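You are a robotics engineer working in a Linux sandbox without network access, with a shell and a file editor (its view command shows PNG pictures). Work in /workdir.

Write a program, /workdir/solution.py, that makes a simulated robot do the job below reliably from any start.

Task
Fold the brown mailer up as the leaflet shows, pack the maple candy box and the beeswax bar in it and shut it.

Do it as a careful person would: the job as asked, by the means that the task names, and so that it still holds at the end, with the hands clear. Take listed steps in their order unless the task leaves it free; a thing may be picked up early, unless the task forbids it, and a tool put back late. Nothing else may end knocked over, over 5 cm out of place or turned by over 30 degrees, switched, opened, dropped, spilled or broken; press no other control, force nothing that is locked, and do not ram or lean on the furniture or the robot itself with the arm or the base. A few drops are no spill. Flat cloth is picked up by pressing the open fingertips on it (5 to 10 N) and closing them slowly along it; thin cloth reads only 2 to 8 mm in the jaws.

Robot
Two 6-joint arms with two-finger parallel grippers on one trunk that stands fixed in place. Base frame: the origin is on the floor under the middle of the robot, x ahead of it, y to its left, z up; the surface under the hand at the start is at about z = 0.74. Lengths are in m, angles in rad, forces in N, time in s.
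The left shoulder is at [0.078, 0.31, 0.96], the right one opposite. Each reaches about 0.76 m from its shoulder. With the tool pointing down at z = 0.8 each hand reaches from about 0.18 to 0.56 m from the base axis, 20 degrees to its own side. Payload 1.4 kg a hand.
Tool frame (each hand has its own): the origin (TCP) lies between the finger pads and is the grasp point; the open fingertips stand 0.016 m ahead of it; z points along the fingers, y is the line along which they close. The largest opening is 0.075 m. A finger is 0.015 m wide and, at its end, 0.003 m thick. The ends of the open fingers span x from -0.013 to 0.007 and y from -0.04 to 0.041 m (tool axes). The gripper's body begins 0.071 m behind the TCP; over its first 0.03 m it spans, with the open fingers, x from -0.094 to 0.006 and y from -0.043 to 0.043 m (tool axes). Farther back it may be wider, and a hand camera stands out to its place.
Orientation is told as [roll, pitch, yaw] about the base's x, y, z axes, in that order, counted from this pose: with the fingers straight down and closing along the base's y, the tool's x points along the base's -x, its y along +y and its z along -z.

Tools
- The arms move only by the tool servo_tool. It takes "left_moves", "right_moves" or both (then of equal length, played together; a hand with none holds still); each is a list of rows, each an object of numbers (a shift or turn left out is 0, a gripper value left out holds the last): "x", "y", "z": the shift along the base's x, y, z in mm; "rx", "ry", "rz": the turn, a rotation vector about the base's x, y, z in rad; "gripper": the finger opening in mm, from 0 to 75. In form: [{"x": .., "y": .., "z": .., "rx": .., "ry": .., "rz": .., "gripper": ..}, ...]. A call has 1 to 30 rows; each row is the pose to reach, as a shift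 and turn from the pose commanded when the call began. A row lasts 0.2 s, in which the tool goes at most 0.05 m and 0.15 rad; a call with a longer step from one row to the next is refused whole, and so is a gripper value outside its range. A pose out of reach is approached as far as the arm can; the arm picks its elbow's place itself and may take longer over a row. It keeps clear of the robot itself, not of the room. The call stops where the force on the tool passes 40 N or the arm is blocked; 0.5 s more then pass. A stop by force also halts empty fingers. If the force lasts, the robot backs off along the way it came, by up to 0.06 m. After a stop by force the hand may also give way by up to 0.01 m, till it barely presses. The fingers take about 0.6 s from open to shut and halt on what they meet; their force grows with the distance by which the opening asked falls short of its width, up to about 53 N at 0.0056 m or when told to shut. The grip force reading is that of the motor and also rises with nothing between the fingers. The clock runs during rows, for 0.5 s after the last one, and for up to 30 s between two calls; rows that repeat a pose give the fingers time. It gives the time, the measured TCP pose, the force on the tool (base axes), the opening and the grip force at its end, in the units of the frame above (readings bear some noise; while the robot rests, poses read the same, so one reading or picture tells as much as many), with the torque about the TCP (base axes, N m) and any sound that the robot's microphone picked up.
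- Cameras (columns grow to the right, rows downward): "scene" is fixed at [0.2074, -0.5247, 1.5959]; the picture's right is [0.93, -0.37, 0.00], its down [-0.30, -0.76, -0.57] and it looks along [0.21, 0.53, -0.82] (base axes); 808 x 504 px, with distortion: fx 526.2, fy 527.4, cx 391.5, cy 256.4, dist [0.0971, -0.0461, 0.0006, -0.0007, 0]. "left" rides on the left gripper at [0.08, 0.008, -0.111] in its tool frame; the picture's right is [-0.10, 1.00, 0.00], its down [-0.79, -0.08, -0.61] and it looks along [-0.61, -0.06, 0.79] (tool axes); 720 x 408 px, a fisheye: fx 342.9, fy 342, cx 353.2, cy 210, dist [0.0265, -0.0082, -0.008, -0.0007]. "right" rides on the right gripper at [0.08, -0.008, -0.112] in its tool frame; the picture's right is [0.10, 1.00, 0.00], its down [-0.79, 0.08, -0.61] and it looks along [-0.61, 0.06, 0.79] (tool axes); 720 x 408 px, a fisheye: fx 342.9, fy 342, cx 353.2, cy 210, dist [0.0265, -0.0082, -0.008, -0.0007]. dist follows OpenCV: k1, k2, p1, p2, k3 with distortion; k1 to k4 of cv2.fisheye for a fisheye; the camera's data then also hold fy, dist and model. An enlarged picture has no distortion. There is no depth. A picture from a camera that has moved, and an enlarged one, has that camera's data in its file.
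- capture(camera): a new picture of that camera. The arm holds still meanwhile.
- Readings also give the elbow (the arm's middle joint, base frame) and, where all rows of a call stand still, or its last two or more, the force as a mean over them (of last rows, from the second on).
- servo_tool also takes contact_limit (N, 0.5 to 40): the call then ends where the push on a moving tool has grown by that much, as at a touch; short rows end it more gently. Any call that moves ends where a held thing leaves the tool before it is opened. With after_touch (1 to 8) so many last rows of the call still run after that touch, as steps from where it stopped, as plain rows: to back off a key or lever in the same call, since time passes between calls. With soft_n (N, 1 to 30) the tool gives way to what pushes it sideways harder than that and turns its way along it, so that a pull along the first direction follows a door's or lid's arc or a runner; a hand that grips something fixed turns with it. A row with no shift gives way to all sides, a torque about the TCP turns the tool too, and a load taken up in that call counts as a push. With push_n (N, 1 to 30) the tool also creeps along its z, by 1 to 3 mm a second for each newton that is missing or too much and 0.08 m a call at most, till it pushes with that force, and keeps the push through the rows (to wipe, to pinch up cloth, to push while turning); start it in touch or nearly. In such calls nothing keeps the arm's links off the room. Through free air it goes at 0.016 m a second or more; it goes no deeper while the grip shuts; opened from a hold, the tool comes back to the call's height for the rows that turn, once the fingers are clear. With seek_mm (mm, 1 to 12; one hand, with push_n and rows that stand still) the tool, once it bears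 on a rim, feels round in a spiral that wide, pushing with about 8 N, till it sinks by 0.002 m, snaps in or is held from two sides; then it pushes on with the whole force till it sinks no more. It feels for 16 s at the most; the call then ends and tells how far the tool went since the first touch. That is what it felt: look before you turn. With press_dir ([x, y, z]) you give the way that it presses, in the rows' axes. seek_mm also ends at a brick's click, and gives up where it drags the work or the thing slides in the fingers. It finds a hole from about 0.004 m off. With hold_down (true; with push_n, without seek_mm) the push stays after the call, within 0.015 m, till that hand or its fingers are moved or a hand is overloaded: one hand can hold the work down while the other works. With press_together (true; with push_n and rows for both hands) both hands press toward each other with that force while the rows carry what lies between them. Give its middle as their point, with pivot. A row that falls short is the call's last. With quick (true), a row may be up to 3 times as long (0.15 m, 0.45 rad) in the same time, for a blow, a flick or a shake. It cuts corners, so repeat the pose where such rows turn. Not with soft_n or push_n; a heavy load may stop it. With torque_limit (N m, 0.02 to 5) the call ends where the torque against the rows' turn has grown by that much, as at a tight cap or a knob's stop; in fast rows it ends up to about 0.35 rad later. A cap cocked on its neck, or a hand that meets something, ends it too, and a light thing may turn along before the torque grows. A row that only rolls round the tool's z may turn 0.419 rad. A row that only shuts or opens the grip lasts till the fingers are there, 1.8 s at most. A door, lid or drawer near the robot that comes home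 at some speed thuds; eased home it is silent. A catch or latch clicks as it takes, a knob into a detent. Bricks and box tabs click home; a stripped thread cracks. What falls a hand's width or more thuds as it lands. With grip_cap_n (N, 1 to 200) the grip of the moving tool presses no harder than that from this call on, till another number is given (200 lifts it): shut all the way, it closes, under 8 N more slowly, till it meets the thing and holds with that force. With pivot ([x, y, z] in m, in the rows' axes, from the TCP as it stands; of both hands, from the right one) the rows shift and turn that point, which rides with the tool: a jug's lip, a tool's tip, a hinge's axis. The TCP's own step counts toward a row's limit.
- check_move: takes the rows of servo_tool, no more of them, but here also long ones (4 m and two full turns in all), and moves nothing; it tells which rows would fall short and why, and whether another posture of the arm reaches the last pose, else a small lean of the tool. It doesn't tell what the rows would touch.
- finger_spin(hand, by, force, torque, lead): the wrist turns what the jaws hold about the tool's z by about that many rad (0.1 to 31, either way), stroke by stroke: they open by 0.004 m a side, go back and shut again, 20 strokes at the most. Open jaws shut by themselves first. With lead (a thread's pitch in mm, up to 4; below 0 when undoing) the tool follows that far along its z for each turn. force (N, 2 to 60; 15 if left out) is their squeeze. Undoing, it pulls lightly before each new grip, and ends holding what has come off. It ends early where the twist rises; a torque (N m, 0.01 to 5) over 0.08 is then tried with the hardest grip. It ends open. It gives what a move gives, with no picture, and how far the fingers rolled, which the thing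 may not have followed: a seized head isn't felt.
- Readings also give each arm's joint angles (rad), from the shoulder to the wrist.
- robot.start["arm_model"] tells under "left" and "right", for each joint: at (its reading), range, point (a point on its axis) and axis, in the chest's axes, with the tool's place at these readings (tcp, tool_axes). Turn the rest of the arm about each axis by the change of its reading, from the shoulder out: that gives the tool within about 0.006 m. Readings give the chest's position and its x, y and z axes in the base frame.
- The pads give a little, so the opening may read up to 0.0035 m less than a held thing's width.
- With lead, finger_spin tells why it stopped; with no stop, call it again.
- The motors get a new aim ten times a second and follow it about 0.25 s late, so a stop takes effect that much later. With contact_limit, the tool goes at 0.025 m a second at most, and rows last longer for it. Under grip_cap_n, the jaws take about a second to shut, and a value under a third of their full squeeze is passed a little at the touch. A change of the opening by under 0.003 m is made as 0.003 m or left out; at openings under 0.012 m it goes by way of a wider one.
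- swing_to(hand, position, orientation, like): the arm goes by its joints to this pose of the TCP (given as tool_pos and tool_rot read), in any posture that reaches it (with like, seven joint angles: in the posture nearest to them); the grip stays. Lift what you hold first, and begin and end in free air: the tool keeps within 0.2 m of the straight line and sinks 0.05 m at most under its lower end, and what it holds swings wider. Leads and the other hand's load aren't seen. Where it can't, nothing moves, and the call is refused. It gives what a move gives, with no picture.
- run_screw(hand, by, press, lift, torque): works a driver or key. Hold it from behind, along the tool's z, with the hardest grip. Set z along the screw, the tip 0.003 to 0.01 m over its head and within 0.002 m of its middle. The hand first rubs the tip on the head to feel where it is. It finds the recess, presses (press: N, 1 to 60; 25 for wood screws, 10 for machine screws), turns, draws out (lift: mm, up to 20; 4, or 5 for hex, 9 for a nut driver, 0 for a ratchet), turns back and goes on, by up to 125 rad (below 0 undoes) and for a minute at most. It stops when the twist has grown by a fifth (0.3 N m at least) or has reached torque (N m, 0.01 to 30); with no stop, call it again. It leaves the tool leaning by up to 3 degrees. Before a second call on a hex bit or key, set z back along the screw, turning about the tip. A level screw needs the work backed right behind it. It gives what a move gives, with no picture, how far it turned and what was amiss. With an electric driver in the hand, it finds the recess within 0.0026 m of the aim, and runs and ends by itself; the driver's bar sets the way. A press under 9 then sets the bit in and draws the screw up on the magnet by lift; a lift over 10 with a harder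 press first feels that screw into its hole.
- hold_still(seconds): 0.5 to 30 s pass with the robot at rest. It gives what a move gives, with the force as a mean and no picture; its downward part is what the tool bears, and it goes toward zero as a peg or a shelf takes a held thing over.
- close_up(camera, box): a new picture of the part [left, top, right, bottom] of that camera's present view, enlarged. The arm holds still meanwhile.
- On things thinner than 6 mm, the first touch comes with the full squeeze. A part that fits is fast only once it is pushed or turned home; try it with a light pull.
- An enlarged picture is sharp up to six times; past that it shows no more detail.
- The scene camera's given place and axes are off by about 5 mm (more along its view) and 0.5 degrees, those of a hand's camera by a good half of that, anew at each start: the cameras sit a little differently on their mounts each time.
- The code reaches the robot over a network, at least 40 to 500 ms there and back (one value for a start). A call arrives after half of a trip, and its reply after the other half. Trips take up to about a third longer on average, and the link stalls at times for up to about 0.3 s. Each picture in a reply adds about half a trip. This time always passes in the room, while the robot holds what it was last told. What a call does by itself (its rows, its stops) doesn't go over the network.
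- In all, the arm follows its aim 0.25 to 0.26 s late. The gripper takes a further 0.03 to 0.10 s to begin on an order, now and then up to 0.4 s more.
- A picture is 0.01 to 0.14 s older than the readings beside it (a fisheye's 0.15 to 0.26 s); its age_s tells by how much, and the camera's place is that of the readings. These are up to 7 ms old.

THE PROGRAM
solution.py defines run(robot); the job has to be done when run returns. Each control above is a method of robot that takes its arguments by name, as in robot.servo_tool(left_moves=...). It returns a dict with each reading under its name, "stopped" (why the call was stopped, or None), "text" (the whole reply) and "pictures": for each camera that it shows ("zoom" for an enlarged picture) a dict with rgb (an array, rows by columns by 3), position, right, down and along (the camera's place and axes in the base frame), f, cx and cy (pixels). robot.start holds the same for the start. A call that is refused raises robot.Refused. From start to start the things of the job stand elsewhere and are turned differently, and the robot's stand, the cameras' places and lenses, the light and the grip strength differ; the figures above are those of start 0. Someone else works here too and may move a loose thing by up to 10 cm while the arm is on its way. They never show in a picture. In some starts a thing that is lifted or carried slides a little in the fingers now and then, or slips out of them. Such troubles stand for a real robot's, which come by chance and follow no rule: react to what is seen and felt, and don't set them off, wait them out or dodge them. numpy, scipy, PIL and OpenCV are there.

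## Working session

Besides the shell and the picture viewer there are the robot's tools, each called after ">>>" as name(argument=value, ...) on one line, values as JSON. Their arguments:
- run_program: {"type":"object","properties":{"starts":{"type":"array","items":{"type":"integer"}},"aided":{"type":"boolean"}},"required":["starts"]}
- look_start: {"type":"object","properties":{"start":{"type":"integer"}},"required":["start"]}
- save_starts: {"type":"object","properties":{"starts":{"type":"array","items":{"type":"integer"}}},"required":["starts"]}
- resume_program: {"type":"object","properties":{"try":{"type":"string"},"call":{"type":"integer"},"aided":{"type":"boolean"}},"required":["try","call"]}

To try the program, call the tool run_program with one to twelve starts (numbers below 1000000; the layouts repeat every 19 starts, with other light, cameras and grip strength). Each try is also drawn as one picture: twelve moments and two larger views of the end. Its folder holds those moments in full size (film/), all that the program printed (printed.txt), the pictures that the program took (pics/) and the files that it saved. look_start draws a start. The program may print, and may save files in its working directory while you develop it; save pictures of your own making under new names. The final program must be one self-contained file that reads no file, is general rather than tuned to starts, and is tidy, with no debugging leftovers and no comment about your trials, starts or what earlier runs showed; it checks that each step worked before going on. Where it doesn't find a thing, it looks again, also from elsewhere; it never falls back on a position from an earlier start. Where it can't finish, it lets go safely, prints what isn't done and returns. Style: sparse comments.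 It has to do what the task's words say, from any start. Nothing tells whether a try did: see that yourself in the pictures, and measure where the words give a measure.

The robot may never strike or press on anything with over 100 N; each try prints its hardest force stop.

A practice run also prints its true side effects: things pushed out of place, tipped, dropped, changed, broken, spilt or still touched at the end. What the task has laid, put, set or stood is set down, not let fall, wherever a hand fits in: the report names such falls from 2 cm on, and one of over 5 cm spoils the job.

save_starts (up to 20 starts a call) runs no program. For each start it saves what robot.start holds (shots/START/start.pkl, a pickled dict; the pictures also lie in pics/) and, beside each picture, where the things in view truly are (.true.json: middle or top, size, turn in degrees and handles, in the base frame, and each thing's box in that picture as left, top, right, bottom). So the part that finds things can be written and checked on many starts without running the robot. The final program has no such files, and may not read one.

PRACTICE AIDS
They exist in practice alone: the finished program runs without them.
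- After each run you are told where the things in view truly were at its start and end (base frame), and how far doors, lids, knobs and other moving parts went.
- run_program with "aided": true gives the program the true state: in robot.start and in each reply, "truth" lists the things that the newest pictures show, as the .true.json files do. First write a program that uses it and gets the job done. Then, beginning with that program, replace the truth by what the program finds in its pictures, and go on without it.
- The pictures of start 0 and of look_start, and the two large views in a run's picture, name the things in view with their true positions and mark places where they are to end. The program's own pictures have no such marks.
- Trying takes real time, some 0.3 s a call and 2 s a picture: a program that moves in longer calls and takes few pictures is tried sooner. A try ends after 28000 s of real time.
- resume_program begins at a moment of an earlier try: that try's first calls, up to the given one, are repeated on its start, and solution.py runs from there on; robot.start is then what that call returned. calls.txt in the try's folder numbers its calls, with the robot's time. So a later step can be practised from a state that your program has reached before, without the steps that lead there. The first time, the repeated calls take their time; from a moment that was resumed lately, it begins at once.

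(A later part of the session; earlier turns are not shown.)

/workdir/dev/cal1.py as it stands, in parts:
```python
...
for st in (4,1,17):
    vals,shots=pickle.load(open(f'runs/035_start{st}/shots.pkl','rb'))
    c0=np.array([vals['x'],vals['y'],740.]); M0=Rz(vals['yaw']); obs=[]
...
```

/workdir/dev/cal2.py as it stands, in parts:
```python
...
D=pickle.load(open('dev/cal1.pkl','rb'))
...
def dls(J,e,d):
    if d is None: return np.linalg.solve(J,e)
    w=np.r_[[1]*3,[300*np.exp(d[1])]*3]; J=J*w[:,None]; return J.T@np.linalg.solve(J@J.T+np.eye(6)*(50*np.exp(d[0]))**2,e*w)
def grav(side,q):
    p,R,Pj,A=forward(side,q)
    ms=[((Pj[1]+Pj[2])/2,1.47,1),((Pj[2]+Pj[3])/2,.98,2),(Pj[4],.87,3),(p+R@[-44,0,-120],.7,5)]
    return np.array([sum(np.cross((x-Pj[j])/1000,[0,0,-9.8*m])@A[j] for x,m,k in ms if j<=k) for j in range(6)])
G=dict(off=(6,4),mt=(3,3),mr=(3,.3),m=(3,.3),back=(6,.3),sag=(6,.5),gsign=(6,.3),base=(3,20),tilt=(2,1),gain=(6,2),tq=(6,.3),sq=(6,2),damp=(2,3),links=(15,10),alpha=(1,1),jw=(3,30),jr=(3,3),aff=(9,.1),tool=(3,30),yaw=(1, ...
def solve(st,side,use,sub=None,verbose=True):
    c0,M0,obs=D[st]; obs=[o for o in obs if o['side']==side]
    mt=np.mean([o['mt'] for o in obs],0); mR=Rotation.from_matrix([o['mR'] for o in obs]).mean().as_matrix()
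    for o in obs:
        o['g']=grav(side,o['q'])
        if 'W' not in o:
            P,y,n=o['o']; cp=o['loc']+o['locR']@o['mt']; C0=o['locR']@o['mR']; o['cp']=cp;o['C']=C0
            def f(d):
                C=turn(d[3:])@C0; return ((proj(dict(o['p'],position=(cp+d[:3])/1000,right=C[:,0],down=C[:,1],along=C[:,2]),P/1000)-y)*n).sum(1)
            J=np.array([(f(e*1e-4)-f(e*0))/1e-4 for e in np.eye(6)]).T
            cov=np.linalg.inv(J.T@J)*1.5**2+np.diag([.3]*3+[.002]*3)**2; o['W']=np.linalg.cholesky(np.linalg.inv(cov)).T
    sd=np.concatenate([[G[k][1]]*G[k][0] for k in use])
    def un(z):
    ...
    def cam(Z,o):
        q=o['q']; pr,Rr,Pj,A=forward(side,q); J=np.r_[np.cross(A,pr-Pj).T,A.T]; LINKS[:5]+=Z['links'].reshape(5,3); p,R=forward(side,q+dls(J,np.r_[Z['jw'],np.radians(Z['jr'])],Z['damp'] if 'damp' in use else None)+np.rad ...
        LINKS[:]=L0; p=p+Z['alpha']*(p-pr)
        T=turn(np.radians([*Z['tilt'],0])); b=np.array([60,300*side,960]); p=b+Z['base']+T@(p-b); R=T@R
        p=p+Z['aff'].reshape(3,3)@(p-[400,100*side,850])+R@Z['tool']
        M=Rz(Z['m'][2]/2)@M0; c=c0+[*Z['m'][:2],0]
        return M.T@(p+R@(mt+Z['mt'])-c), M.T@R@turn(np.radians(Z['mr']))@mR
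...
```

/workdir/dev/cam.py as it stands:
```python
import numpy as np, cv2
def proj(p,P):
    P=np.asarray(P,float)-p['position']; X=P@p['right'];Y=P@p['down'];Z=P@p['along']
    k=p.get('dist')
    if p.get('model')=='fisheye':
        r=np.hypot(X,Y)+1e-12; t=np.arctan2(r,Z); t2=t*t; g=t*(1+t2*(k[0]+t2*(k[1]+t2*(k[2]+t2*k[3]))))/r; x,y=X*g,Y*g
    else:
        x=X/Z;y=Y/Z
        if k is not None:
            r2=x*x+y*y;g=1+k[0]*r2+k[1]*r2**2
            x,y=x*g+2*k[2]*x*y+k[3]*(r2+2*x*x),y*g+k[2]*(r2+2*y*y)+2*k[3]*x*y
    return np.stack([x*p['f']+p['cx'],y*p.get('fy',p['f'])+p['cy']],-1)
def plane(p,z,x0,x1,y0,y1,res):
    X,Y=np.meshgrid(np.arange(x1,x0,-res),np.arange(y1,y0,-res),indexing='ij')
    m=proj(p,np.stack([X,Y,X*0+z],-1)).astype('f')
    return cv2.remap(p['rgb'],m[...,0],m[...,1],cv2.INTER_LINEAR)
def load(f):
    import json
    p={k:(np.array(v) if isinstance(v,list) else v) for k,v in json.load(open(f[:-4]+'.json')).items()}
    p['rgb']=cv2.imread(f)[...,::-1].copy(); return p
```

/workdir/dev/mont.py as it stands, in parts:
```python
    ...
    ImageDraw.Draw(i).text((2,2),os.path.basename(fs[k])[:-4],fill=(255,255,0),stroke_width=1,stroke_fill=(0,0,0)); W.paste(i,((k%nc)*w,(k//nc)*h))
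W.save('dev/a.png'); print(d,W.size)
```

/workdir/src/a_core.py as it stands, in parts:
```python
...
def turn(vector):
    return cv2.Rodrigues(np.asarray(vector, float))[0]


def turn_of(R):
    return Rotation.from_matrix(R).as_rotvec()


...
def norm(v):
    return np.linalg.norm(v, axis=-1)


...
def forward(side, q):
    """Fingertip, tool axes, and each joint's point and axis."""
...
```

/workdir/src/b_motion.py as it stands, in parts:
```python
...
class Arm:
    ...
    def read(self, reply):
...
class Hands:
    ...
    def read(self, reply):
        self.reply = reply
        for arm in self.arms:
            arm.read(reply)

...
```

```bash
cd /workdir && cat > dev/t.py <<'EOF'
exec(open('dev/cal2.py').read().split("if __name__")[0])
c0,M0,obs=D[1]; obs=[o for o in obs if o['side']==1]
Z,E=solve(1,1,['off','mt','mr','m','back','sag','base','aff','links'],verbose=True)
off=np.radians([0,0,0,6.3,0.8,-1.1])
rows=[]
for o in obs:
    q=o['q']; pt=c0+M0@o['loc']; Rt=M0@o['locR']
    p,R=forward(1,q+off+np.radians(np.array([-.15,-.08,-.02,-.04,-.05,-.05])*o['sg']+np.array([0,.04,.1,.5,0,0])*o['g']))[:2]
    pr=forward(1,q)[0]
    rows.append((q,pt-p,p-pr,np.degrees(turn_of(Rt@R.T)),pr))
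for q,d,e,r,pr in sorted(rows,key=lambda r:r[0][0]): print(q,pr.round(),'corr',d.round(1),round(norm(d),1),'err',e.round(1),round(norm(e),1),r.round(1))
EOF
python3 dev/t.py
```

```text
1 1 rms 1.73 tip [1.38 1.52 0.74 0.14 0.2  0.19] off[-0.13  1.45 -1.44  5.79  0.78 -0.97] mt[1.77 0.29 2.09] mr[ 0.03 -0.49  0.03] m[-0.01 -0.    0.02] back[-0.11 -0.16  0.01 -0.05 -0.03 -0.1 ] sag[0.   0.06 0.21 0.79 1.   0.  ] base[25.26  6.5   3.85] aff[-0.05 -0.01 -0.   -0.01 -0.02 -0.01  0.03  0.   -0.05] links[-13.53  -0.04   0.96   3.91  -0.04   3.72   4.62  -0.04  11.7   10.28  -0.05  -1.09  -2.74  -6.62  -1.08]
[-0.91 -0.    1.96  0.84  1.49 -1.14] [248.  16. 937.] corr [28.7  2.9 -4.7] 29.3 err [-20.9  23.4  -9.9] 32.9 [ 0.3 -0.1 -0.3]
[-0.82 -0.05  1.94  1.08  1.56  1.04] [280. 123. 946.] corr [26.  -1.7 -3.6] 26.3 err [-23.7  21.9  -4.7] 32.6 [-0.2  0.4 -0.2]
[-0.78 -0.01  2.17  0.69  2.06  1.26] [252.  43. 890.] corr [27.7  2.4 -2.7] 27.9 err [-25.   21.6  -8.3] 34.0 [-0.2  0.5 -0.2]
[-0.75  0.4   1.86  0.82  1.89  0.44] [272.  47. 840.] corr [30.3  0.3 -4.4] 30.6 err [-25.   19.7   1.6] 31.9 [-0.  -0.1  0. ]
[-0.71  1.01  1.04  1.28  1.7  -0.73] [334.  -7. 800.] corr [23.5  3.3 -4. ] 24.0 err [-23.7  15.3   6.8] 29.0 [ 0.1 -0.3 -0.2]
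[-0.61  0.16  1.95  0.47  2.16 -0.42] [307. -15. 942.] corr [31.5  1.7 -4.1] 31.8 err [-23.7  14.5 -10.8] 29.8 [ 0.1 -0.5 -0. ]
[-0.6   0.42  2.04  0.47  2.07  0.43] [300.  47. 804.] corr [30.4  2.6 -3.5] 30.7 err [-27.6  16.6  -1.8] 32.2 [ 0.   0.  -0.1]
[-0.59  0.87  1.25  0.74  1.94  0.21] [433. -21. 802.] corr [24.   0.2 -1.5] 24.0 err [-28.3  16.5  -5.4] 33.2 [ 0.1 -0.1 -0.4]
[-0.56  0.48  1.89  0.38  2.29  1.25] [381.  -9. 837.] corr [28.6  3.9 -2.5] 29.0 err [-27.2  15.7 -11.8] 33.6 [-0.1  0.3 -0.4]
[-0.54  0.71  1.52  0.7   2.07  1.  ] [417.  20. 804.] corr [28.1  1.8 -1.3] 28.2 err [-30.8  14.2  -5.1] 34.3 [ 0.   0.2 -0.1]
[-0.53  0.48  1.88  0.8   1.86  1.27] [345. 117. 801.] corr [29.1  1.  -2.5] 29.2 err [-30.4  13.9   0.9] 33.5 [-0.1  0.2 -0. ]
[-0.51  0.29  1.81  0.75  2.2  -0.79] [314.   5. 939.] corr [31.1  3.9 -5.3] 31.8 err [-22.9  11.2  -4.2] 25.8 [ 0.3 -0.5 -0.1]
[-0.43  1.01  1.31  0.3   2.48 -0.2 ] [466. -51. 802.] corr [21.6  2.  -0.9] 21.7 err [-23.1  10.   -7.9] 26.4 [ 0.1 -0.2 -0.3]
[-0.43  0.54  1.98  0.66  2.2   0.04] [286.  81. 804.] corr [33.2  2.7 -3.5] 33.5 err [-26.2   8.3   6.9] 28.4 [ 0.1 -0.5  0.1]
[-0.4   0.64  1.27  1.23  1.89  1.66] [453. 115. 888.] corr [23.4 -0.8 -0.1] 23.4 err [-30.3  11.1  -3.1] 32.4 [-0.1  0.1 -0.2]
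[-0.4   0.42  1.86  0.81  2.09  0.77] [342. 111. 838.] corr [31.1  1.1 -2.3] 31.2 err [-29.7  10.1   1.5] 31.4 [-0.1 -0.4  0.1]
[-0.37  0.69  1.64  0.45  2.52  0.56] [423.  14. 838.] corr [27.6  3.7  0.5] 27.8 err [-27.    7.7  -4.9] 28.5 [ 0.1 -0.1  0.1]
[-0.37  0.1   1.96  1.04  2.45  1.76] [306.  83. 938.] corr [30.3  2.9 -0.3] 30.4 err [-27.3   7.9  -2.1] 28.5 [-0.   0.2 -0.4]
[-0.37  0.4   2.14  0.2   2.02 -0.08] [369.  93. 800.] corr [32.   3.9 -1.7] 32.3 err [-30.    9.1  -5.7] 31.9 [ 0.3 -0.4 -0.1]
[-0.3   1.    0.98  0.94  1.86  0.02] [526. 102. 808.] corr [16.2 -1.9  1.9] 16.4 err [-31.5   7.5  -4.4] 32.7 [-0.1 -0.2 -0.5]
[-0.27  0.64  1.67  0.9   2.04  0.7 ] [384. 153. 805.] corr [31.   0.8 -0.2] 31.0 err [-30.6   4.1   5.3] 31.3 [-0.  -0.4  0.2]
[-0.27  0.99  1.16  1.28  1.95 -0.19] [397. 130. 803.] corr [20.9 -0.1 -0.7] 20.9 err [-25.3   2.6  11. ] 27.7 [ 0.2 -0.3 -0.1]
[-0.25  0.52  2.07  0.63  2.49 -0.24] [288.  85. 838.] corr [33.8  4.  -5.3] 34.4 err [-20.7   2.6   7.7] 22.3 [ 0.3 -0.5  0.2]
[-0.25  0.46  1.8   1.06  2.31 -0.05] [305. 110. 890.] corr [33.2  2.4 -3.4] 33.4 err [-21.9   3.8   9.7] 24.2 [ 0.4 -0.6  0.3]
[-0.24  0.6   1.88  0.4   2.4   1.55] [450.  96. 801.] corr [28.3  3.7  0.6] 28.6 err [-30.4   4.3  -7.6] 31.6 [-0.1  0.2 -0.3]
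[-0.24  0.77  1.49  1.12  2.02  0.61] [374. 164. 807.] corr [27.2  0.1 -0.2] 27.2 err [-27.9   3.    9.9] 29.8 [ 0.  -0.3  0.2]
[-0.24  0.97  1.03  0.94  1.83  0.  ] [525. 140. 805.] corr [17.  -1.6  2.5] 17.3 err [-32.8   3.1  -3.2] 33.1 [ 0.  -0.2 -0.3]
[-0.18  0.14  2.11  0.81  2.33  0.56] [300. 145. 889.] corr [31.9  1.  -2.1] 32.0 err [-28.3   2.1   3. ] 28.5 [ 0.1 -0.6  0.2]
[-0.11  0.22  1.89  0.96  1.96  0.55] [353. 218. 890.] corr [31.6  0.3 -0.3] 31.6 err [-32.   -0.1   1.5] 32.0 [ 0.1 -0.6  0.1]
[0.07 0.44 2.11 0.88 2.34 1.42] [312. 221. 805.] corr [32.2  2.  -0.7] 32.3 err [-26.5  -4.6   8.8] 28.3 [-0.  -0.4  0.4]
```

```bash
cd /workdir && cat > dev/t.py <<'EOF'
exec(open('dev/cal2.py').read().split("if __name__")[0])
for ex in (['jw','damp','tilt','gsign'],['jw','damp','tilt','gsign','gain'],['jw','damp','tilt','gsign','links']):
  for st,side in ((1,1),(4,1),(4,-1)):
    Z,E=solve(st,side,['off','mt','mr','m','back','sag']+ex,verbose=['off']+ex)
EOF
python3 dev/t.py
```

```text
1 1 rms 2.22 tip [1.44 1.98 1.29 0.15 0.26 0.16] off[-0.56  0.47 -0.43  7.31  1.28 -1.49] jw[ 35.96  -0.22 -11.4 ] damp[0.33 3.24] tilt[ 0.54 -1.3 ] gsign[ 0.    0.   -0.    0.08 -0.35  0.  ]
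4 1 rms 0.78 tip [0.64 0.74 0.66 0.08 0.08 0.09] off[0.93 0.04 0.11 2.49 1.42 0.84] jw[ 9.84 -2.44 -2.78] damp[-1.63  0.67] tilt[ 0.11 -0.69] gsign[0.   0.   0.   0.11 0.13 0.  ]
4 -1 rms 0.66 tip [0.41 0.49 0.51 0.09 0.08 0.11] off[ 0.83 -0.02  0.22  1.46  1.97 -4.09] jw[ 7.73  3.58 -3.13] damp[-1.52  1.04] tilt[ 0.06 -0.9 ] gsign[ 0.   -0.    0.    0.15  0.17  0.  ]
1 1 rms 2.04 tip [1.3  1.9  1.21 0.19 0.21 0.17] off[-1.2   1.61  1.24  6.82  1.33 -1.61] jw[35.86  3.93 -8.27] damp[-0.05  1.09] tilt[ 0.54 -1.51] gsign[ 0.    0.01  0.01  0.1  -0.39 -0.  ] gain[-0.12 -0.17 -1.16  0.55 -0.78 -0.09]
4 1 rms 0.75 tip [0.62 0.72 0.69 0.08 0.06 0.09] off[0.95 0.11 0.04 2.45 1.41 0.84] jw[10.33 -2.48 -2.84] damp[-1.45  0.78] tilt[ 0.08 -0.72] gsign[-0.    0.    0.    0.13  0.11 -0.  ] gain[ 0.13  0.14 -0.02 -0.16 -0.24 -0.06]
4 -1 rms 0.64 tip [0.42 0.48 0.54 0.09 0.08 0.1 ] off[ 0.8   0.11  0.18  1.37  2.   -4.1 ] jw[ 8.77  3.54 -3.  ] damp[-0.72  1.68] tilt[ 0.07 -0.9 ] gsign[ 0.    0.    0.    0.15  0.13 -0.  ] gain[ 0.18  0.32  0.05 -0.05 -0.04 -0.02]
1 1 rms 1.83 tip [1.16 1.78 0.97 0.15 0.22 0.18] off[-1.03  0.47 -0.1   5.6   1.24 -1.68] jw[36.7  -0.07 -9.72] damp[0.   2.41] tilt[ 0.43 -1.28] gsign[-0.    0.   -0.    0.1  -0.12  0.  ] links[-7.34  1.33  6.49  0.79  1.34 -2.15  1.3   1.33  8.66  6.34  1.34  0.62 -5.49 -3.57  0.62]
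4 1 rms 0.73 tip [0.63 0.74 0.71 0.08 0.07 0.09] off[ 0.96 -0.11  0.75  2.06  1.4   0.89] jw[ 9.24 -1.99 -2.01] damp[-0.5   0.97] tilt[ 0.09 -0.73] gsign[-0.   -0.    0.    0.12  0.11 -0.  ] links[ 2.55 -0.19 -1.59 -1.17 -0.19 -0.25 -0.77 -0.19  1.73 -0.67 -0.19  0.26 -0.43  0.38  0.26]
4 -1 rms 0.63 tip [0.41 0.47 0.51 0.09 0.08 0.11] off[ 0.87 -0.04  0.39  1.15  1.93 -4.05] jw[ 7.4   3.71 -4.19] damp[-0.67  1.59] tilt[ 0.03 -0.93] gsign[ 0.   -0.    0.    0.15  0.16  0.  ] links[ 0.57 -0.07  1.28 -0.57 -0.07  0.34  0.18 -0.07  1.16  0.15 -0.07 -0.15  1.75 -0.51 -0.16]
```

```bash
cd /workdir && cat > dev/t.py <<'EOF'
exec(open('dev/cal2.py').read().split("if __name__")[0])
G['damp']=(2,.5)
def a(J,e,d):
    x=np.linalg.solve(J,e); return x*min(1,.2*np.exp(d[0])/(norm(x)+1e-9))
def b(J,e,d):
    x=np.linalg.solve(J,e); return x*min(1,.16*np.exp(d[0])/(np.abs(x).max()+1e-9))
def c(J,e,d):
    x=np.linalg.solve(J,e); k=(norm(x)+1e-9)/(.2*np.exp(d[0])); return x*np.tanh(k)/k
for dls in (a,b,c):
    ex=['jw','damp','tilt','gsign']
    Z,E=solve(1,1,['off','mt','mr','m','back','sag']+ex,verbose=['off']+ex)
EOF
python3 dev/t.py
```

```text
1 1 rms 1.06 tip [0.62 0.84 0.57 0.15 0.14 0.13] off[-0.56 -0.18  0.44  6.8   1.39 -1.13] jw[34.02  2.87 -6.72] damp[ 0.14 -0.  ] tilt[ 0.67 -1.05] gsign[-0.   -0.    0.    0.1  -0.03  0.  ]
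1 1 rms 0.98 tip [0.55 0.76 0.54 0.14 0.15 0.13] off[-0.5  -0.06  0.42  6.73  1.38 -1.17] jw[33.08  3.24 -6.45] damp[ 0.05 -0.  ] tilt[ 0.66 -1.03] gsign[-0.   -0.    0.    0.11  0.    0.  ]
1 1 rms 1.37 tip [1.04 1.04 0.65 0.17 0.13 0.14] off[-0.67 -0.22 -0.41  7.45  1.57 -1.18] jw[ 44.98   4.83 -12.84] damp[ 0.22 -0.  ] tilt[ 0.7  -1.21] gsign[-0.   -0.   -0.    0.18  0.06  0.  ]
```

```bash
cd /workdir && python3 - <<'EOF'
s=open('dev/cal2.py').read()
s=s.replace("    if d is None: return np.linalg.solve(J,e)\n","    x=np.linalg.solve(J,e); return x*min(1,.168/(np.abs(x).max()+1e-9))\n")
open('dev/cal2.py','w').write(s)
EOF
python3 dev/cal2.py jw,back,sag,gsign,jr jw,back,sag,gsign,tilt jw,back,sag,gsign,tilt,jr jw,back,sag,gsign,tilt,aff | cut -c1-330
```

```text
== ['jw', 'back', 'sag', 'gsign', 'jr']
4 1 rms 0.91 tip [0.67 0.7  0.92 0.1  0.11 0.09] jw[10.62 -3.13 -2.26] back[-0.12 -0.07 -0.   -0.03 -0.07 -0.06] sag[ 0.    0.03  0.05  0.36 -0.02 -0.  ] gsign[ 0.   -0.    0.    0.09  0.2   0.  ] jr[ 0.06 -0.41 -0.07]
4 -1 rms 0.80 tip [0.44 0.56 0.76 0.13 0.08 0.1 ] jw[ 8.56  4.29 -1.98] back[-0.14 -0.1  -0.05 -0.07 -0.05 -0.11] sag[-0.    0.05  0.05  0.38 -0.27  0.  ] gsign[ 0.   -0.    0.    0.12  0.15  0.  ] jr[ 0.01 -0.28  0.05]
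1 1 rms 1.41 tip [0.65 0.98 1.43 0.1  0.16 0.14] jw[34.3   3.73 -5.61] back[-0.1  -0.22 -0.07 -0.09 -0.07 -0.07] sag[0.   0.08 0.11 0.5  0.22 0.  ] gsign[-0.   -0.    0.    0.03  0.16 -0.  ] jr[ 0.51 -0.47  0.27]
1 -1 rms 0.99 tip [0.67 0.83 0.82 0.1  0.11 0.1 ] jw[1.35 6.82 0.64] back[-0.14 -0.13 -0.01 -0.02 -0.05 -0.05] sag[-0.    0.05  0.05  0.27 -0.61 -0.  ] gsign[-0.   -0.    0.    0.09  0.35  0.  ] jr[-0.26 -0.68  0.14]
17 1 rms 0.88 tip [0.39 0.73 0.87 0.11 0.07 0.1 ] jw[ 5.83 -1.2  -1.48] back[-0.14 -0.03 -0.03 -0.04 -0.04 -0.03] sag[ 0.    0.01  0.05  0.35  0.11 -0.  ] gsign[ 0.   -0.   -0.    0.12  0.12 -0.  ] jr[ 0.1  -0.49  0.03]
17 -1 rms 0.63 tip [0.64 0.54 0.59 0.1  0.11 0.07] jw[-2.28  5.33  2.73] back[-0.17 -0.   -0.01 -0.01 -0.09 -0.  ] sag[ 0.    0.03  0.08  0.19 -0.37 -0.  ] gsign[ 0.   -0.    0.    0.11  0.18 -0.  ] jr[-0.32 -0.4   0.19]
== ['jw', 'back', 'sag', 'gsign', 'tilt']
4 1 rms 0.78 tip [0.64 0.74 0.66 0.08 0.08 0.09] jw[ 9.8  -2.41 -2.73] back[-0.12 -0.08 -0.   -0.02 -0.07 -0.06] sag[ 0.    0.04  0.03  0.31  0.31 -0.  ] gsign[-0.    0.    0.    0.11  0.13  0.  ] tilt[ 0.11 -0.69]
4 -1 rms 0.66 tip [0.41 0.49 0.51 0.09 0.08 0.11] jw[ 7.65  3.55 -3.05] back[-0.15 -0.09 -0.04 -0.07 -0.05 -0.1 ] sag[-0.    0.06 -0.01  0.34  0.11  0.  ] gsign[-0.   -0.    0.    0.15  0.17  0.  ] tilt[ 0.06 -0.9 ]
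1 1 rms 0.98 tip [0.55 0.76 0.54 0.14 0.15 0.13] jw[33.15  3.24 -6.44] back[-0.12 -0.15 -0.05 -0.06 -0.03 -0.03] sag[-0.    0.08  0.01  0.4   0.96  0.  ] gsign[ 0.   -0.    0.    0.11  0.01  0.  ] tilt[ 0.66 -1.03]
1 -1 rms 0.73 tip [0.43 0.72 0.49 0.07 0.07 0.11] jw[-0.46  5.96 -1.26] back[-0.15 -0.06 -0.02 -0.02 -0.04 -0.05] sag[-0.    0.04 -0.02  0.18 -0.08  0.  ] gsign[0.   0.   0.   0.13 0.32 0.  ] tilt[-0.13 -1.  ]
17 1 rms 0.67 tip [0.38 0.69 0.5  0.1  0.06 0.08] jw[ 4.63 -0.83 -2.38] back[-0.14 -0.07 -0.02 -0.02 -0.04 -0.03] sag[-0.    0.03  0.01  0.27  0.26  0.  ] gsign[-0.    0.    0.    0.17  0.16  0.  ] tilt[ 0.09 -0.86]
17 -1 rms 0.53 tip [0.39 0.54 0.43 0.1  0.07 0.07] jw[-2.37  5.03  1.25] back[-0.17 -0.02 -0.01 -0.01 -0.1  -0.01] sag[-0.    0.04  0.02  0.13  0.06  0.  ] gsign[ 0.   -0.    0.    0.13  0.14 -0.  ] tilt[-0.19 -0.58]
== ['jw', 'back', 'sag', 'gsign', 'tilt', 'jr']
4 1 rms 0.76 tip [0.66 0.74 0.61 0.07 0.08 0.09] jw[ 9.61 -2.93 -2.44] back[-0.12 -0.08 -0.01 -0.03 -0.07 -0.06] sag[ 0.    0.04  0.03  0.35  0.3  -0.  ] gsign[0.   0.   0.   0.12 0.14 0.  ] tilt[ 0.21 -0.68] jr[-0.21  0.01 -0.06]
4 -1 rms 0.62 tip [0.38 0.48 0.44 0.09 0.09 0.11] jw[ 7.09  3.77 -3.09] back[-0.15 -0.09 -0.04 -0.07 -0.05 -0.11] sag[-0.    0.05 -0.    0.36  0.11 -0.  ] gsign[0.   0.   0.   0.15 0.16 0.  ] tilt[-0.03 -1.04] jr[ 0.23  0.2  -0.02]
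1 1 rms 0.95 tip [0.58 0.71 0.57 0.14 0.15 0.11] jw[33.29  3.43 -6.71] back[-0.12 -0.15 -0.04 -0.07 -0.03 -0.04] sag[-0.    0.09  0.01  0.4   0.75 -0.  ] gsign[ 0.   -0.    0.    0.1   0.03 -0.  ] tilt[ 0.62 -1.03] jr[0.08 0.09 0.26]
1 -1 rms 0.72 tip [0.45 0.71 0.46 0.08 0.07 0.11] jw[-0.16  6.05 -0.72] back[-0.15 -0.06 -0.01 -0.02 -0.04 -0.05] sag[ 0.    0.04 -0.01  0.19 -0.06 -0.  ] gsign[0.   0.   0.   0.13 0.32 0.  ] tilt[-0.17 -0.89] jr[ 0.02 -0.13  0.  ]
17 1 rms 0.66 tip [0.39 0.69 0.45 0.09 0.06 0.09] jw[ 4.69 -0.8  -2.29] back[-0.14 -0.07 -0.01 -0.02 -0.04 -0.03] sag[-0.    0.04  0.    0.29  0.27  0.  ] gsign[0.   0.   0.   0.17 0.16 0.  ] tilt[ 0.15 -0.9 ] jr[-0.1   0.1   0.08]
17 -1 rms 0.51 tip [0.39 0.54 0.45 0.1  0.07 0.07] jw[-2.7   5.01  0.87] back[-0.16 -0.02 -0.01 -0.01 -0.09 -0.02] sag[-0.    0.04  0.01  0.14  0.06  0.  ] gsign[ 0.   -0.    0.    0.13  0.14 -0.  ] tilt[-0.08 -0.66] jr[-0.16  0.05  0.09]
== ['jw', 'back', 'sag', 'gsign', 'tilt', 'aff']
4 1 rms 0.71 tip [0.61 0.74 0.62 0.07 0.07 0.09] jw[10.35 -2.38 -3.93] back[-0.13 -0.07  0.   -0.02 -0.08 -0.06] sag[0.   0.06 0.03 0.34 0.27 0.  ] gsign[ 0.   -0.    0.    0.13  0.17 -0.  ] tilt[-0.   -0.78] aff[ 0.  0.  0.  0.  0. -0.  0.  0. -0.]
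4 -1 rms 0.61 tip [0.39 0.48 0.44 0.09 0.08 0.11] jw[ 7.48  3.54 -2.57] back[-0.15 -0.09 -0.05 -0.08 -0.05 -0.11] sag[-0.    0.06  0.05  0.34  0.09 -0.  ] gsign[-0.    0.   -0.    0.14  0.16  0.  ] tilt[ 0.22 -0.83] aff[ 0.    0.   -0.    0.    0.    0.    0.01 -0.    0.  ]
1 1 rms 0.87 tip [0.48 0.74 0.51 0.14 0.12 0.14] jw[32.51  2.41 -5.33] back[-0.11 -0.13 -0.03 -0.07 -0.03 -0.05] sag[ 0.    0.09  0.06  0.43  0.62 -0.  ] gsign[-0.   -0.   -0.    0.09  0.07 -0.  ] tilt[ 0.59 -0.78] aff[ 0.    0.    0.   -0.01 -0.    0.    0.01  0.   -0.  ]
1 -1 rms 0.68 tip [0.46 0.65 0.48 0.08 0.07 0.11] jw[-0.11  6.11 -1.98] back[-0.16 -0.07 -0.02 -0.   -0.04 -0.05] sag[ 0.    0.05 -0.01  0.26  0.07 -0.  ] gsign[-0.    0.    0.    0.13  0.29  0.  ] tilt[-0.12 -1.04] aff[ 0.    0.    0.    0.    0.    0.01 -0.    0.    0.  ]
17 1 rms 0.62 tip [0.34 0.66 0.43 0.09 0.06 0.09] jw[ 5.45 -1.22 -2.72] back[-0.15 -0.07 -0.02 -0.03 -0.05 -0.03] sag[-0.    0.05  0.02  0.26  0.31  0.  ] gsign[ 0.   -0.    0.    0.15  0.15  0.  ] tilt[ 0.06 -0.89] aff[ 0.  0.  0.  0.  0. -0.  0.  0.  0.]
17 -1 rms 0.48 tip [0.38 0.51 0.43 0.09 0.07 0.07] jw[-2.97  4.39  2.42] back[-0.16 -0.01 -0.01 -0.01 -0.09 -0.03] sag[0.   0.02 0.01 0.15 0.07 0.  ] gsign[-0.    0.    0.    0.12  0.12  0.  ] tilt[-0.22 -0.57] aff[ 0.  0. -0. -0. -0. -0.  0.  0.  0.]
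```

```bash
cd /workdir && cat > dev/t.py <<'EOF'
src=open('dev/cal2.py').read().split("if __name__")[0].replace("o['g']=grav(side,o['q'])","o['g']=grav(side,o['q'])-np.array([80,80,80,10,10,10])*(o['qc']-o['q'])").replace("o['g']/.1","o['g']/TAU")
exec(src)
for TAU in (.1,.3,np.array([.3,.3,.3,.2,.2,.2])):
  for st in D:
    for side in (1,-1): solve(st,side,['off','mt','mr','m','jw','tilt','sag','gsign'],verbose=['sag','gsign'])
EOF
python3 dev/t.py
```

```text
4 1 rms 0.92 tip [0.69 0.89 0.64 0.09 0.07 0.11] sag[0.1  0.05 0.01 0.31 0.21 0.15] gsign[ 0.06 -0.    0.    0.09  0.08  0.06]
4 -1 rms 0.72 tip [0.47 0.55 0.51 0.08 0.09 0.1 ] sag[0.13 0.05 0.04 0.29 0.13 0.05] gsign[0.08 0.   0.   0.14 0.2  0.12]
1 1 rms 1.09 tip [0.55 0.84 0.54 0.15 0.14 0.15] sag[-0.03  0.09  0.04  0.33  0.17  0.36] gsign[ 0.1  -0.    0.    0.11  0.14 -0.01]
1 -1 rms 0.73 tip [0.37 0.71 0.48 0.07 0.07 0.12] sag[ 0.1   0.04  0.02  0.12  0.03 -0.  ] gsign[0.12 0.   0.   0.13 0.17 0.06]
17 1 rms 0.58 tip [0.31 0.53 0.48 0.09 0.07 0.08] sag[0.06 0.04 0.02 0.27 0.12 0.01] gsign[0.14 0.   0.   0.15 0.16 0.04]
17 -1 rms 0.62 tip [0.45 0.55 0.45 0.09 0.08 0.08] sag[0.16 0.05 0.02 0.11 0.35 0.11] gsign[ 0.08 -0.    0.    0.11  0.09  0.03]
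4 1 rms 0.91 tip [0.7  0.9  0.64 0.09 0.07 0.1 ] sag[-0.09  0.05  0.01  0.26  0.16  0.12] gsign[ 0.17 -0.    0.    0.12  0.13  0.13]
4 -1 rms 0.76 tip [0.46 0.58 0.53 0.09 0.1  0.1 ] sag[ 0.09  0.05  0.05  0.11 -0.12  0.2 ] gsign[0.11 0.   0.   0.26 0.3  0.24]
1 1 rms 1.09 tip [0.54 0.87 0.54 0.15 0.14 0.15] sag[-0.14  0.09  0.04  0.12  0.08  0.16] gsign[ 0.18 -0.    0.    0.26  0.2   0.05]
1 -1 rms 0.76 tip [0.4  0.72 0.48 0.08 0.07 0.12] sag[ 0.02  0.04  0.02  0.07 -0.02  0.09] gsign[0.18 0.   0.   0.17 0.26 0.11]
17 1 rms 0.62 tip [0.29 0.57 0.49 0.09 0.07 0.07] sag[-0.01  0.04  0.02  0.12 -0.18  0.06] gsign[0.19 0.   0.   0.26 0.32 0.07]
17 -1 rms 0.63 tip [0.46 0.54 0.46 0.1  0.08 0.08] sag[0.12 0.05 0.02 0.05 0.15 0.08] gsign[ 0.11 -0.    0.    0.16  0.22  0.06]
4 1 rms 0.91 tip [0.69 0.89 0.64 0.09 0.07 0.1 ] sag[-0.09  0.05  0.01  0.28  0.18  0.09] gsign[ 0.17 -0.    0.    0.11  0.11  0.11]
4 -1 rms 0.74 tip [0.47 0.57 0.52 0.08 0.1  0.1 ] sag[ 0.1   0.05  0.05  0.18 -0.08  0.1 ] gsign[0.11 0.   0.   0.2  0.28 0.19]
1 1 rms 1.09 tip [0.54 0.86 0.54 0.15 0.14 0.15] sag[-0.14  0.09  0.04  0.22  0.1   0.22] gsign[ 0.18 -0.    0.    0.18  0.18  0.02]
1 -1 rms 0.75 tip [0.39 0.71 0.48 0.07 0.07 0.12] sag[ 0.02  0.04  0.02  0.09 -0.07  0.04] gsign[0.17 0.   0.   0.15 0.24 0.09]
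17 1 rms 0.61 tip [0.29 0.56 0.49 0.09 0.07 0.07] sag[-0.02  0.04  0.02  0.19 -0.11  0.04] gsign[0.2  0.   0.   0.2  0.27 0.05]
17 -1 rms 0.62 tip [0.46 0.55 0.46 0.09 0.08 0.08] sag[0.11 0.05 0.02 0.07 0.21 0.08] gsign[ 0.11 -0.    0.    0.14  0.16  0.05]
```

```bash
cd /workdir && cat > dev/t.py <<'EOF'
src=open('dev/cal2.py').read().split("if __name")[0].replace("o['g']=grav(side,o['q'])","o['g']=grav(side,o['q'])-np.array([80,80,80,10,10,10])*(o['qc']-o['q'])")
src=src.replace("Z['sag']*o['g']","(Z['sag']+[.05,.05,.03,.27,.2,.15])*o['g']").replace("Z['gsign']*","(Z['gsign']+[.12,0,0,.13,.15,.06])*").replace("[*Z['tilt'],0]","[Z['tilt'][0]+.15*side,Z['tilt'][1]-.85,0]").replace("tilt=(2,1)","tilt=(2,.25)").replace("jw=(3,30)","jw=(3,15)")
exec(src)
ims=[]
for st in D:
    vals,shots=pickle.load(open(f'runs/035_start{st}/shots.pkl','rb'))
    for side in (1,-1):
        Z,E=solve(st,side,['off','mt','mr','m','jw','tilt'],verbose=['off','mt','mr','jw','tilt'])
        obs=[o for o in D[st][2] if o['side']==side]
        mt=np.mean([o['mt'] for o in obs],0); mR=Rotation.from_matrix([o['mR'] for o in obs]).mean().as_matrix()
        print('  given',mt,'fitted',mt+Z['mt'],np.degrees(turn_of(mR)),np.degrees(turn_of(turn(np.radians(Z['mr']))@mR)),[obs[0]['p'][k] for k in ('f','cx','cy')])
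        row=[]
        for g in (0,75):
            s=[s for s in shots if s[0]==side and abs(s[3]-g)<3][0]; p=s[-1]; C=turn(np.radians(Z['mr']))@mR
            cam=dict(p,position=(mt+Z['mt'])/1000,right=C[:,0],down=C[:,1],along=C[:,2])
            for y in ((0,) if g==0 else (-s[3]/2,s[3]/2)):
                x=proj(cam,np.array([0,y,0])/1000); k=8
                im=cv2.warpAffine(p['rgb'],np.array([[k,0,120-k*x[0]],[0,k,100-k*x[1]]]),(240,240),flags=cv2.INTER_CUBIC)
                for X in (-5,0,5):
                    c=(proj(cam,np.array([X,y,0])/1000)-x)*k+[120,100]; cv2.circle(im,tuple(c.round().astype(int).tolist()),2,(255,0,0) if X==0 else (0,255,0),-1)
                row.append(im)
        ims.append(np.vstack(row))
cv2.imwrite('dev/a.png',np.hstack(ims)[...,::-1])
EOF
python3 dev/t.py
```

```text
4 1 rms 0.98 tip [0.71 0.93 0.64 0.08 0.07 0.11] off[ 0.96 -0.23  0.19  2.59  1.38  0.87] mt[ 0.11 -5.5  -0.54] mr[ 0.26 -0.03  0.13] jw[10.09 -2.84 -3.32] tilt[-0.04  0.17]
  given [  81.2     7.87 -127.91] fitted [  81.32    2.37 -128.45] [-28.5  -31.31  91.81] [-28.3  -31.58  91.84] [342.9, 353.2, 210.0]
4 -1 rms 0.76 tip [0.46 0.58 0.52 0.08 0.1  0.09] off[ 0.85  0.09  0.23  1.35  2.03 -4.09] mt[-2.71 -0.13  1.27] mr[-0.13  0.01 -0.02] jw[ 8.39  3.88 -3.18] tilt[ 0.29 -0.15]
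  given [  79.98   -7.99 -127.59] fitted [  77.27   -8.11 -126.32] [-30.64 -27.72  81.06] [-30.73 -27.62  81.09] [342.9, 353.2, 210.0]
1 1 rms 1.21 tip [0.52 0.87 0.65 0.15 0.14 0.16] off[-0.52  0.17  0.4   6.62  1.34 -1.19] mt[-2.07 -0.46 -2.6 ] mr[ 0.05 -0.42  0.  ] jw[33.2   2.99 -6.33] tilt[ 0.54 -0.11]
  given [  81.25    7.89 -127.95] fitted [  79.18    7.43 -130.55] [-28.44 -31.38  91.77] [-28.74 -31.74  91.68] [342.9, 353.2, 210.0]
1 -1 rms 0.78 tip [0.42 0.71 0.49 0.08 0.07 0.12] off[ 0.23  0.07  0.15  0.2   2.04 -2.38] mt[2.34 2.33 2.03] mr[-0.   -0.11 -0.07] jw[-0.42  6.26 -1.32] tilt[ 0.06 -0.15]
  given [  80.01   -7.99 -127.53] fitted [  82.35   -5.66 -125.51] [-30.56 -27.73  81.11] [-30.66 -27.79  81.02] [342.9, 353.2, 210.0]
17 1 rms 0.62 tip [0.34 0.56 0.51 0.09 0.07 0.08] off[-0.4  -0.14  0.18  0.84 -0.72 -0.49] mt[-2.8  -0.07 -1.72] mr[ 0.06 -0.21 -0.01] jw[ 5.36 -1.18 -2.87] tilt[-0.1  -0.07]
  given [  81.2     7.89 -127.92] fitted [  78.4     7.82 -129.64] [-28.41 -31.48  91.83] [-28.55 -31.68  91.77] [342.9, 353.2, 210.0]
17 -1 rms 0.68 tip [0.44 0.56 0.45 0.11 0.09 0.09] off[ 0.14 -0.2   0.63 -1.21  1.79 -1.7 ] mt[0.49 0.53 0.73] mr[-0.12 -0.53 -0.02] jw[-2.4   5.26  1.94] tilt[-0.    0.24]
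  given [  79.98   -7.99 -127.55] fitted [  80.47   -7.47 -126.82] [-30.46 -27.78  81.12] [-30.95 -28.11  81.02] [342.9, 353.2, 210.0]
```

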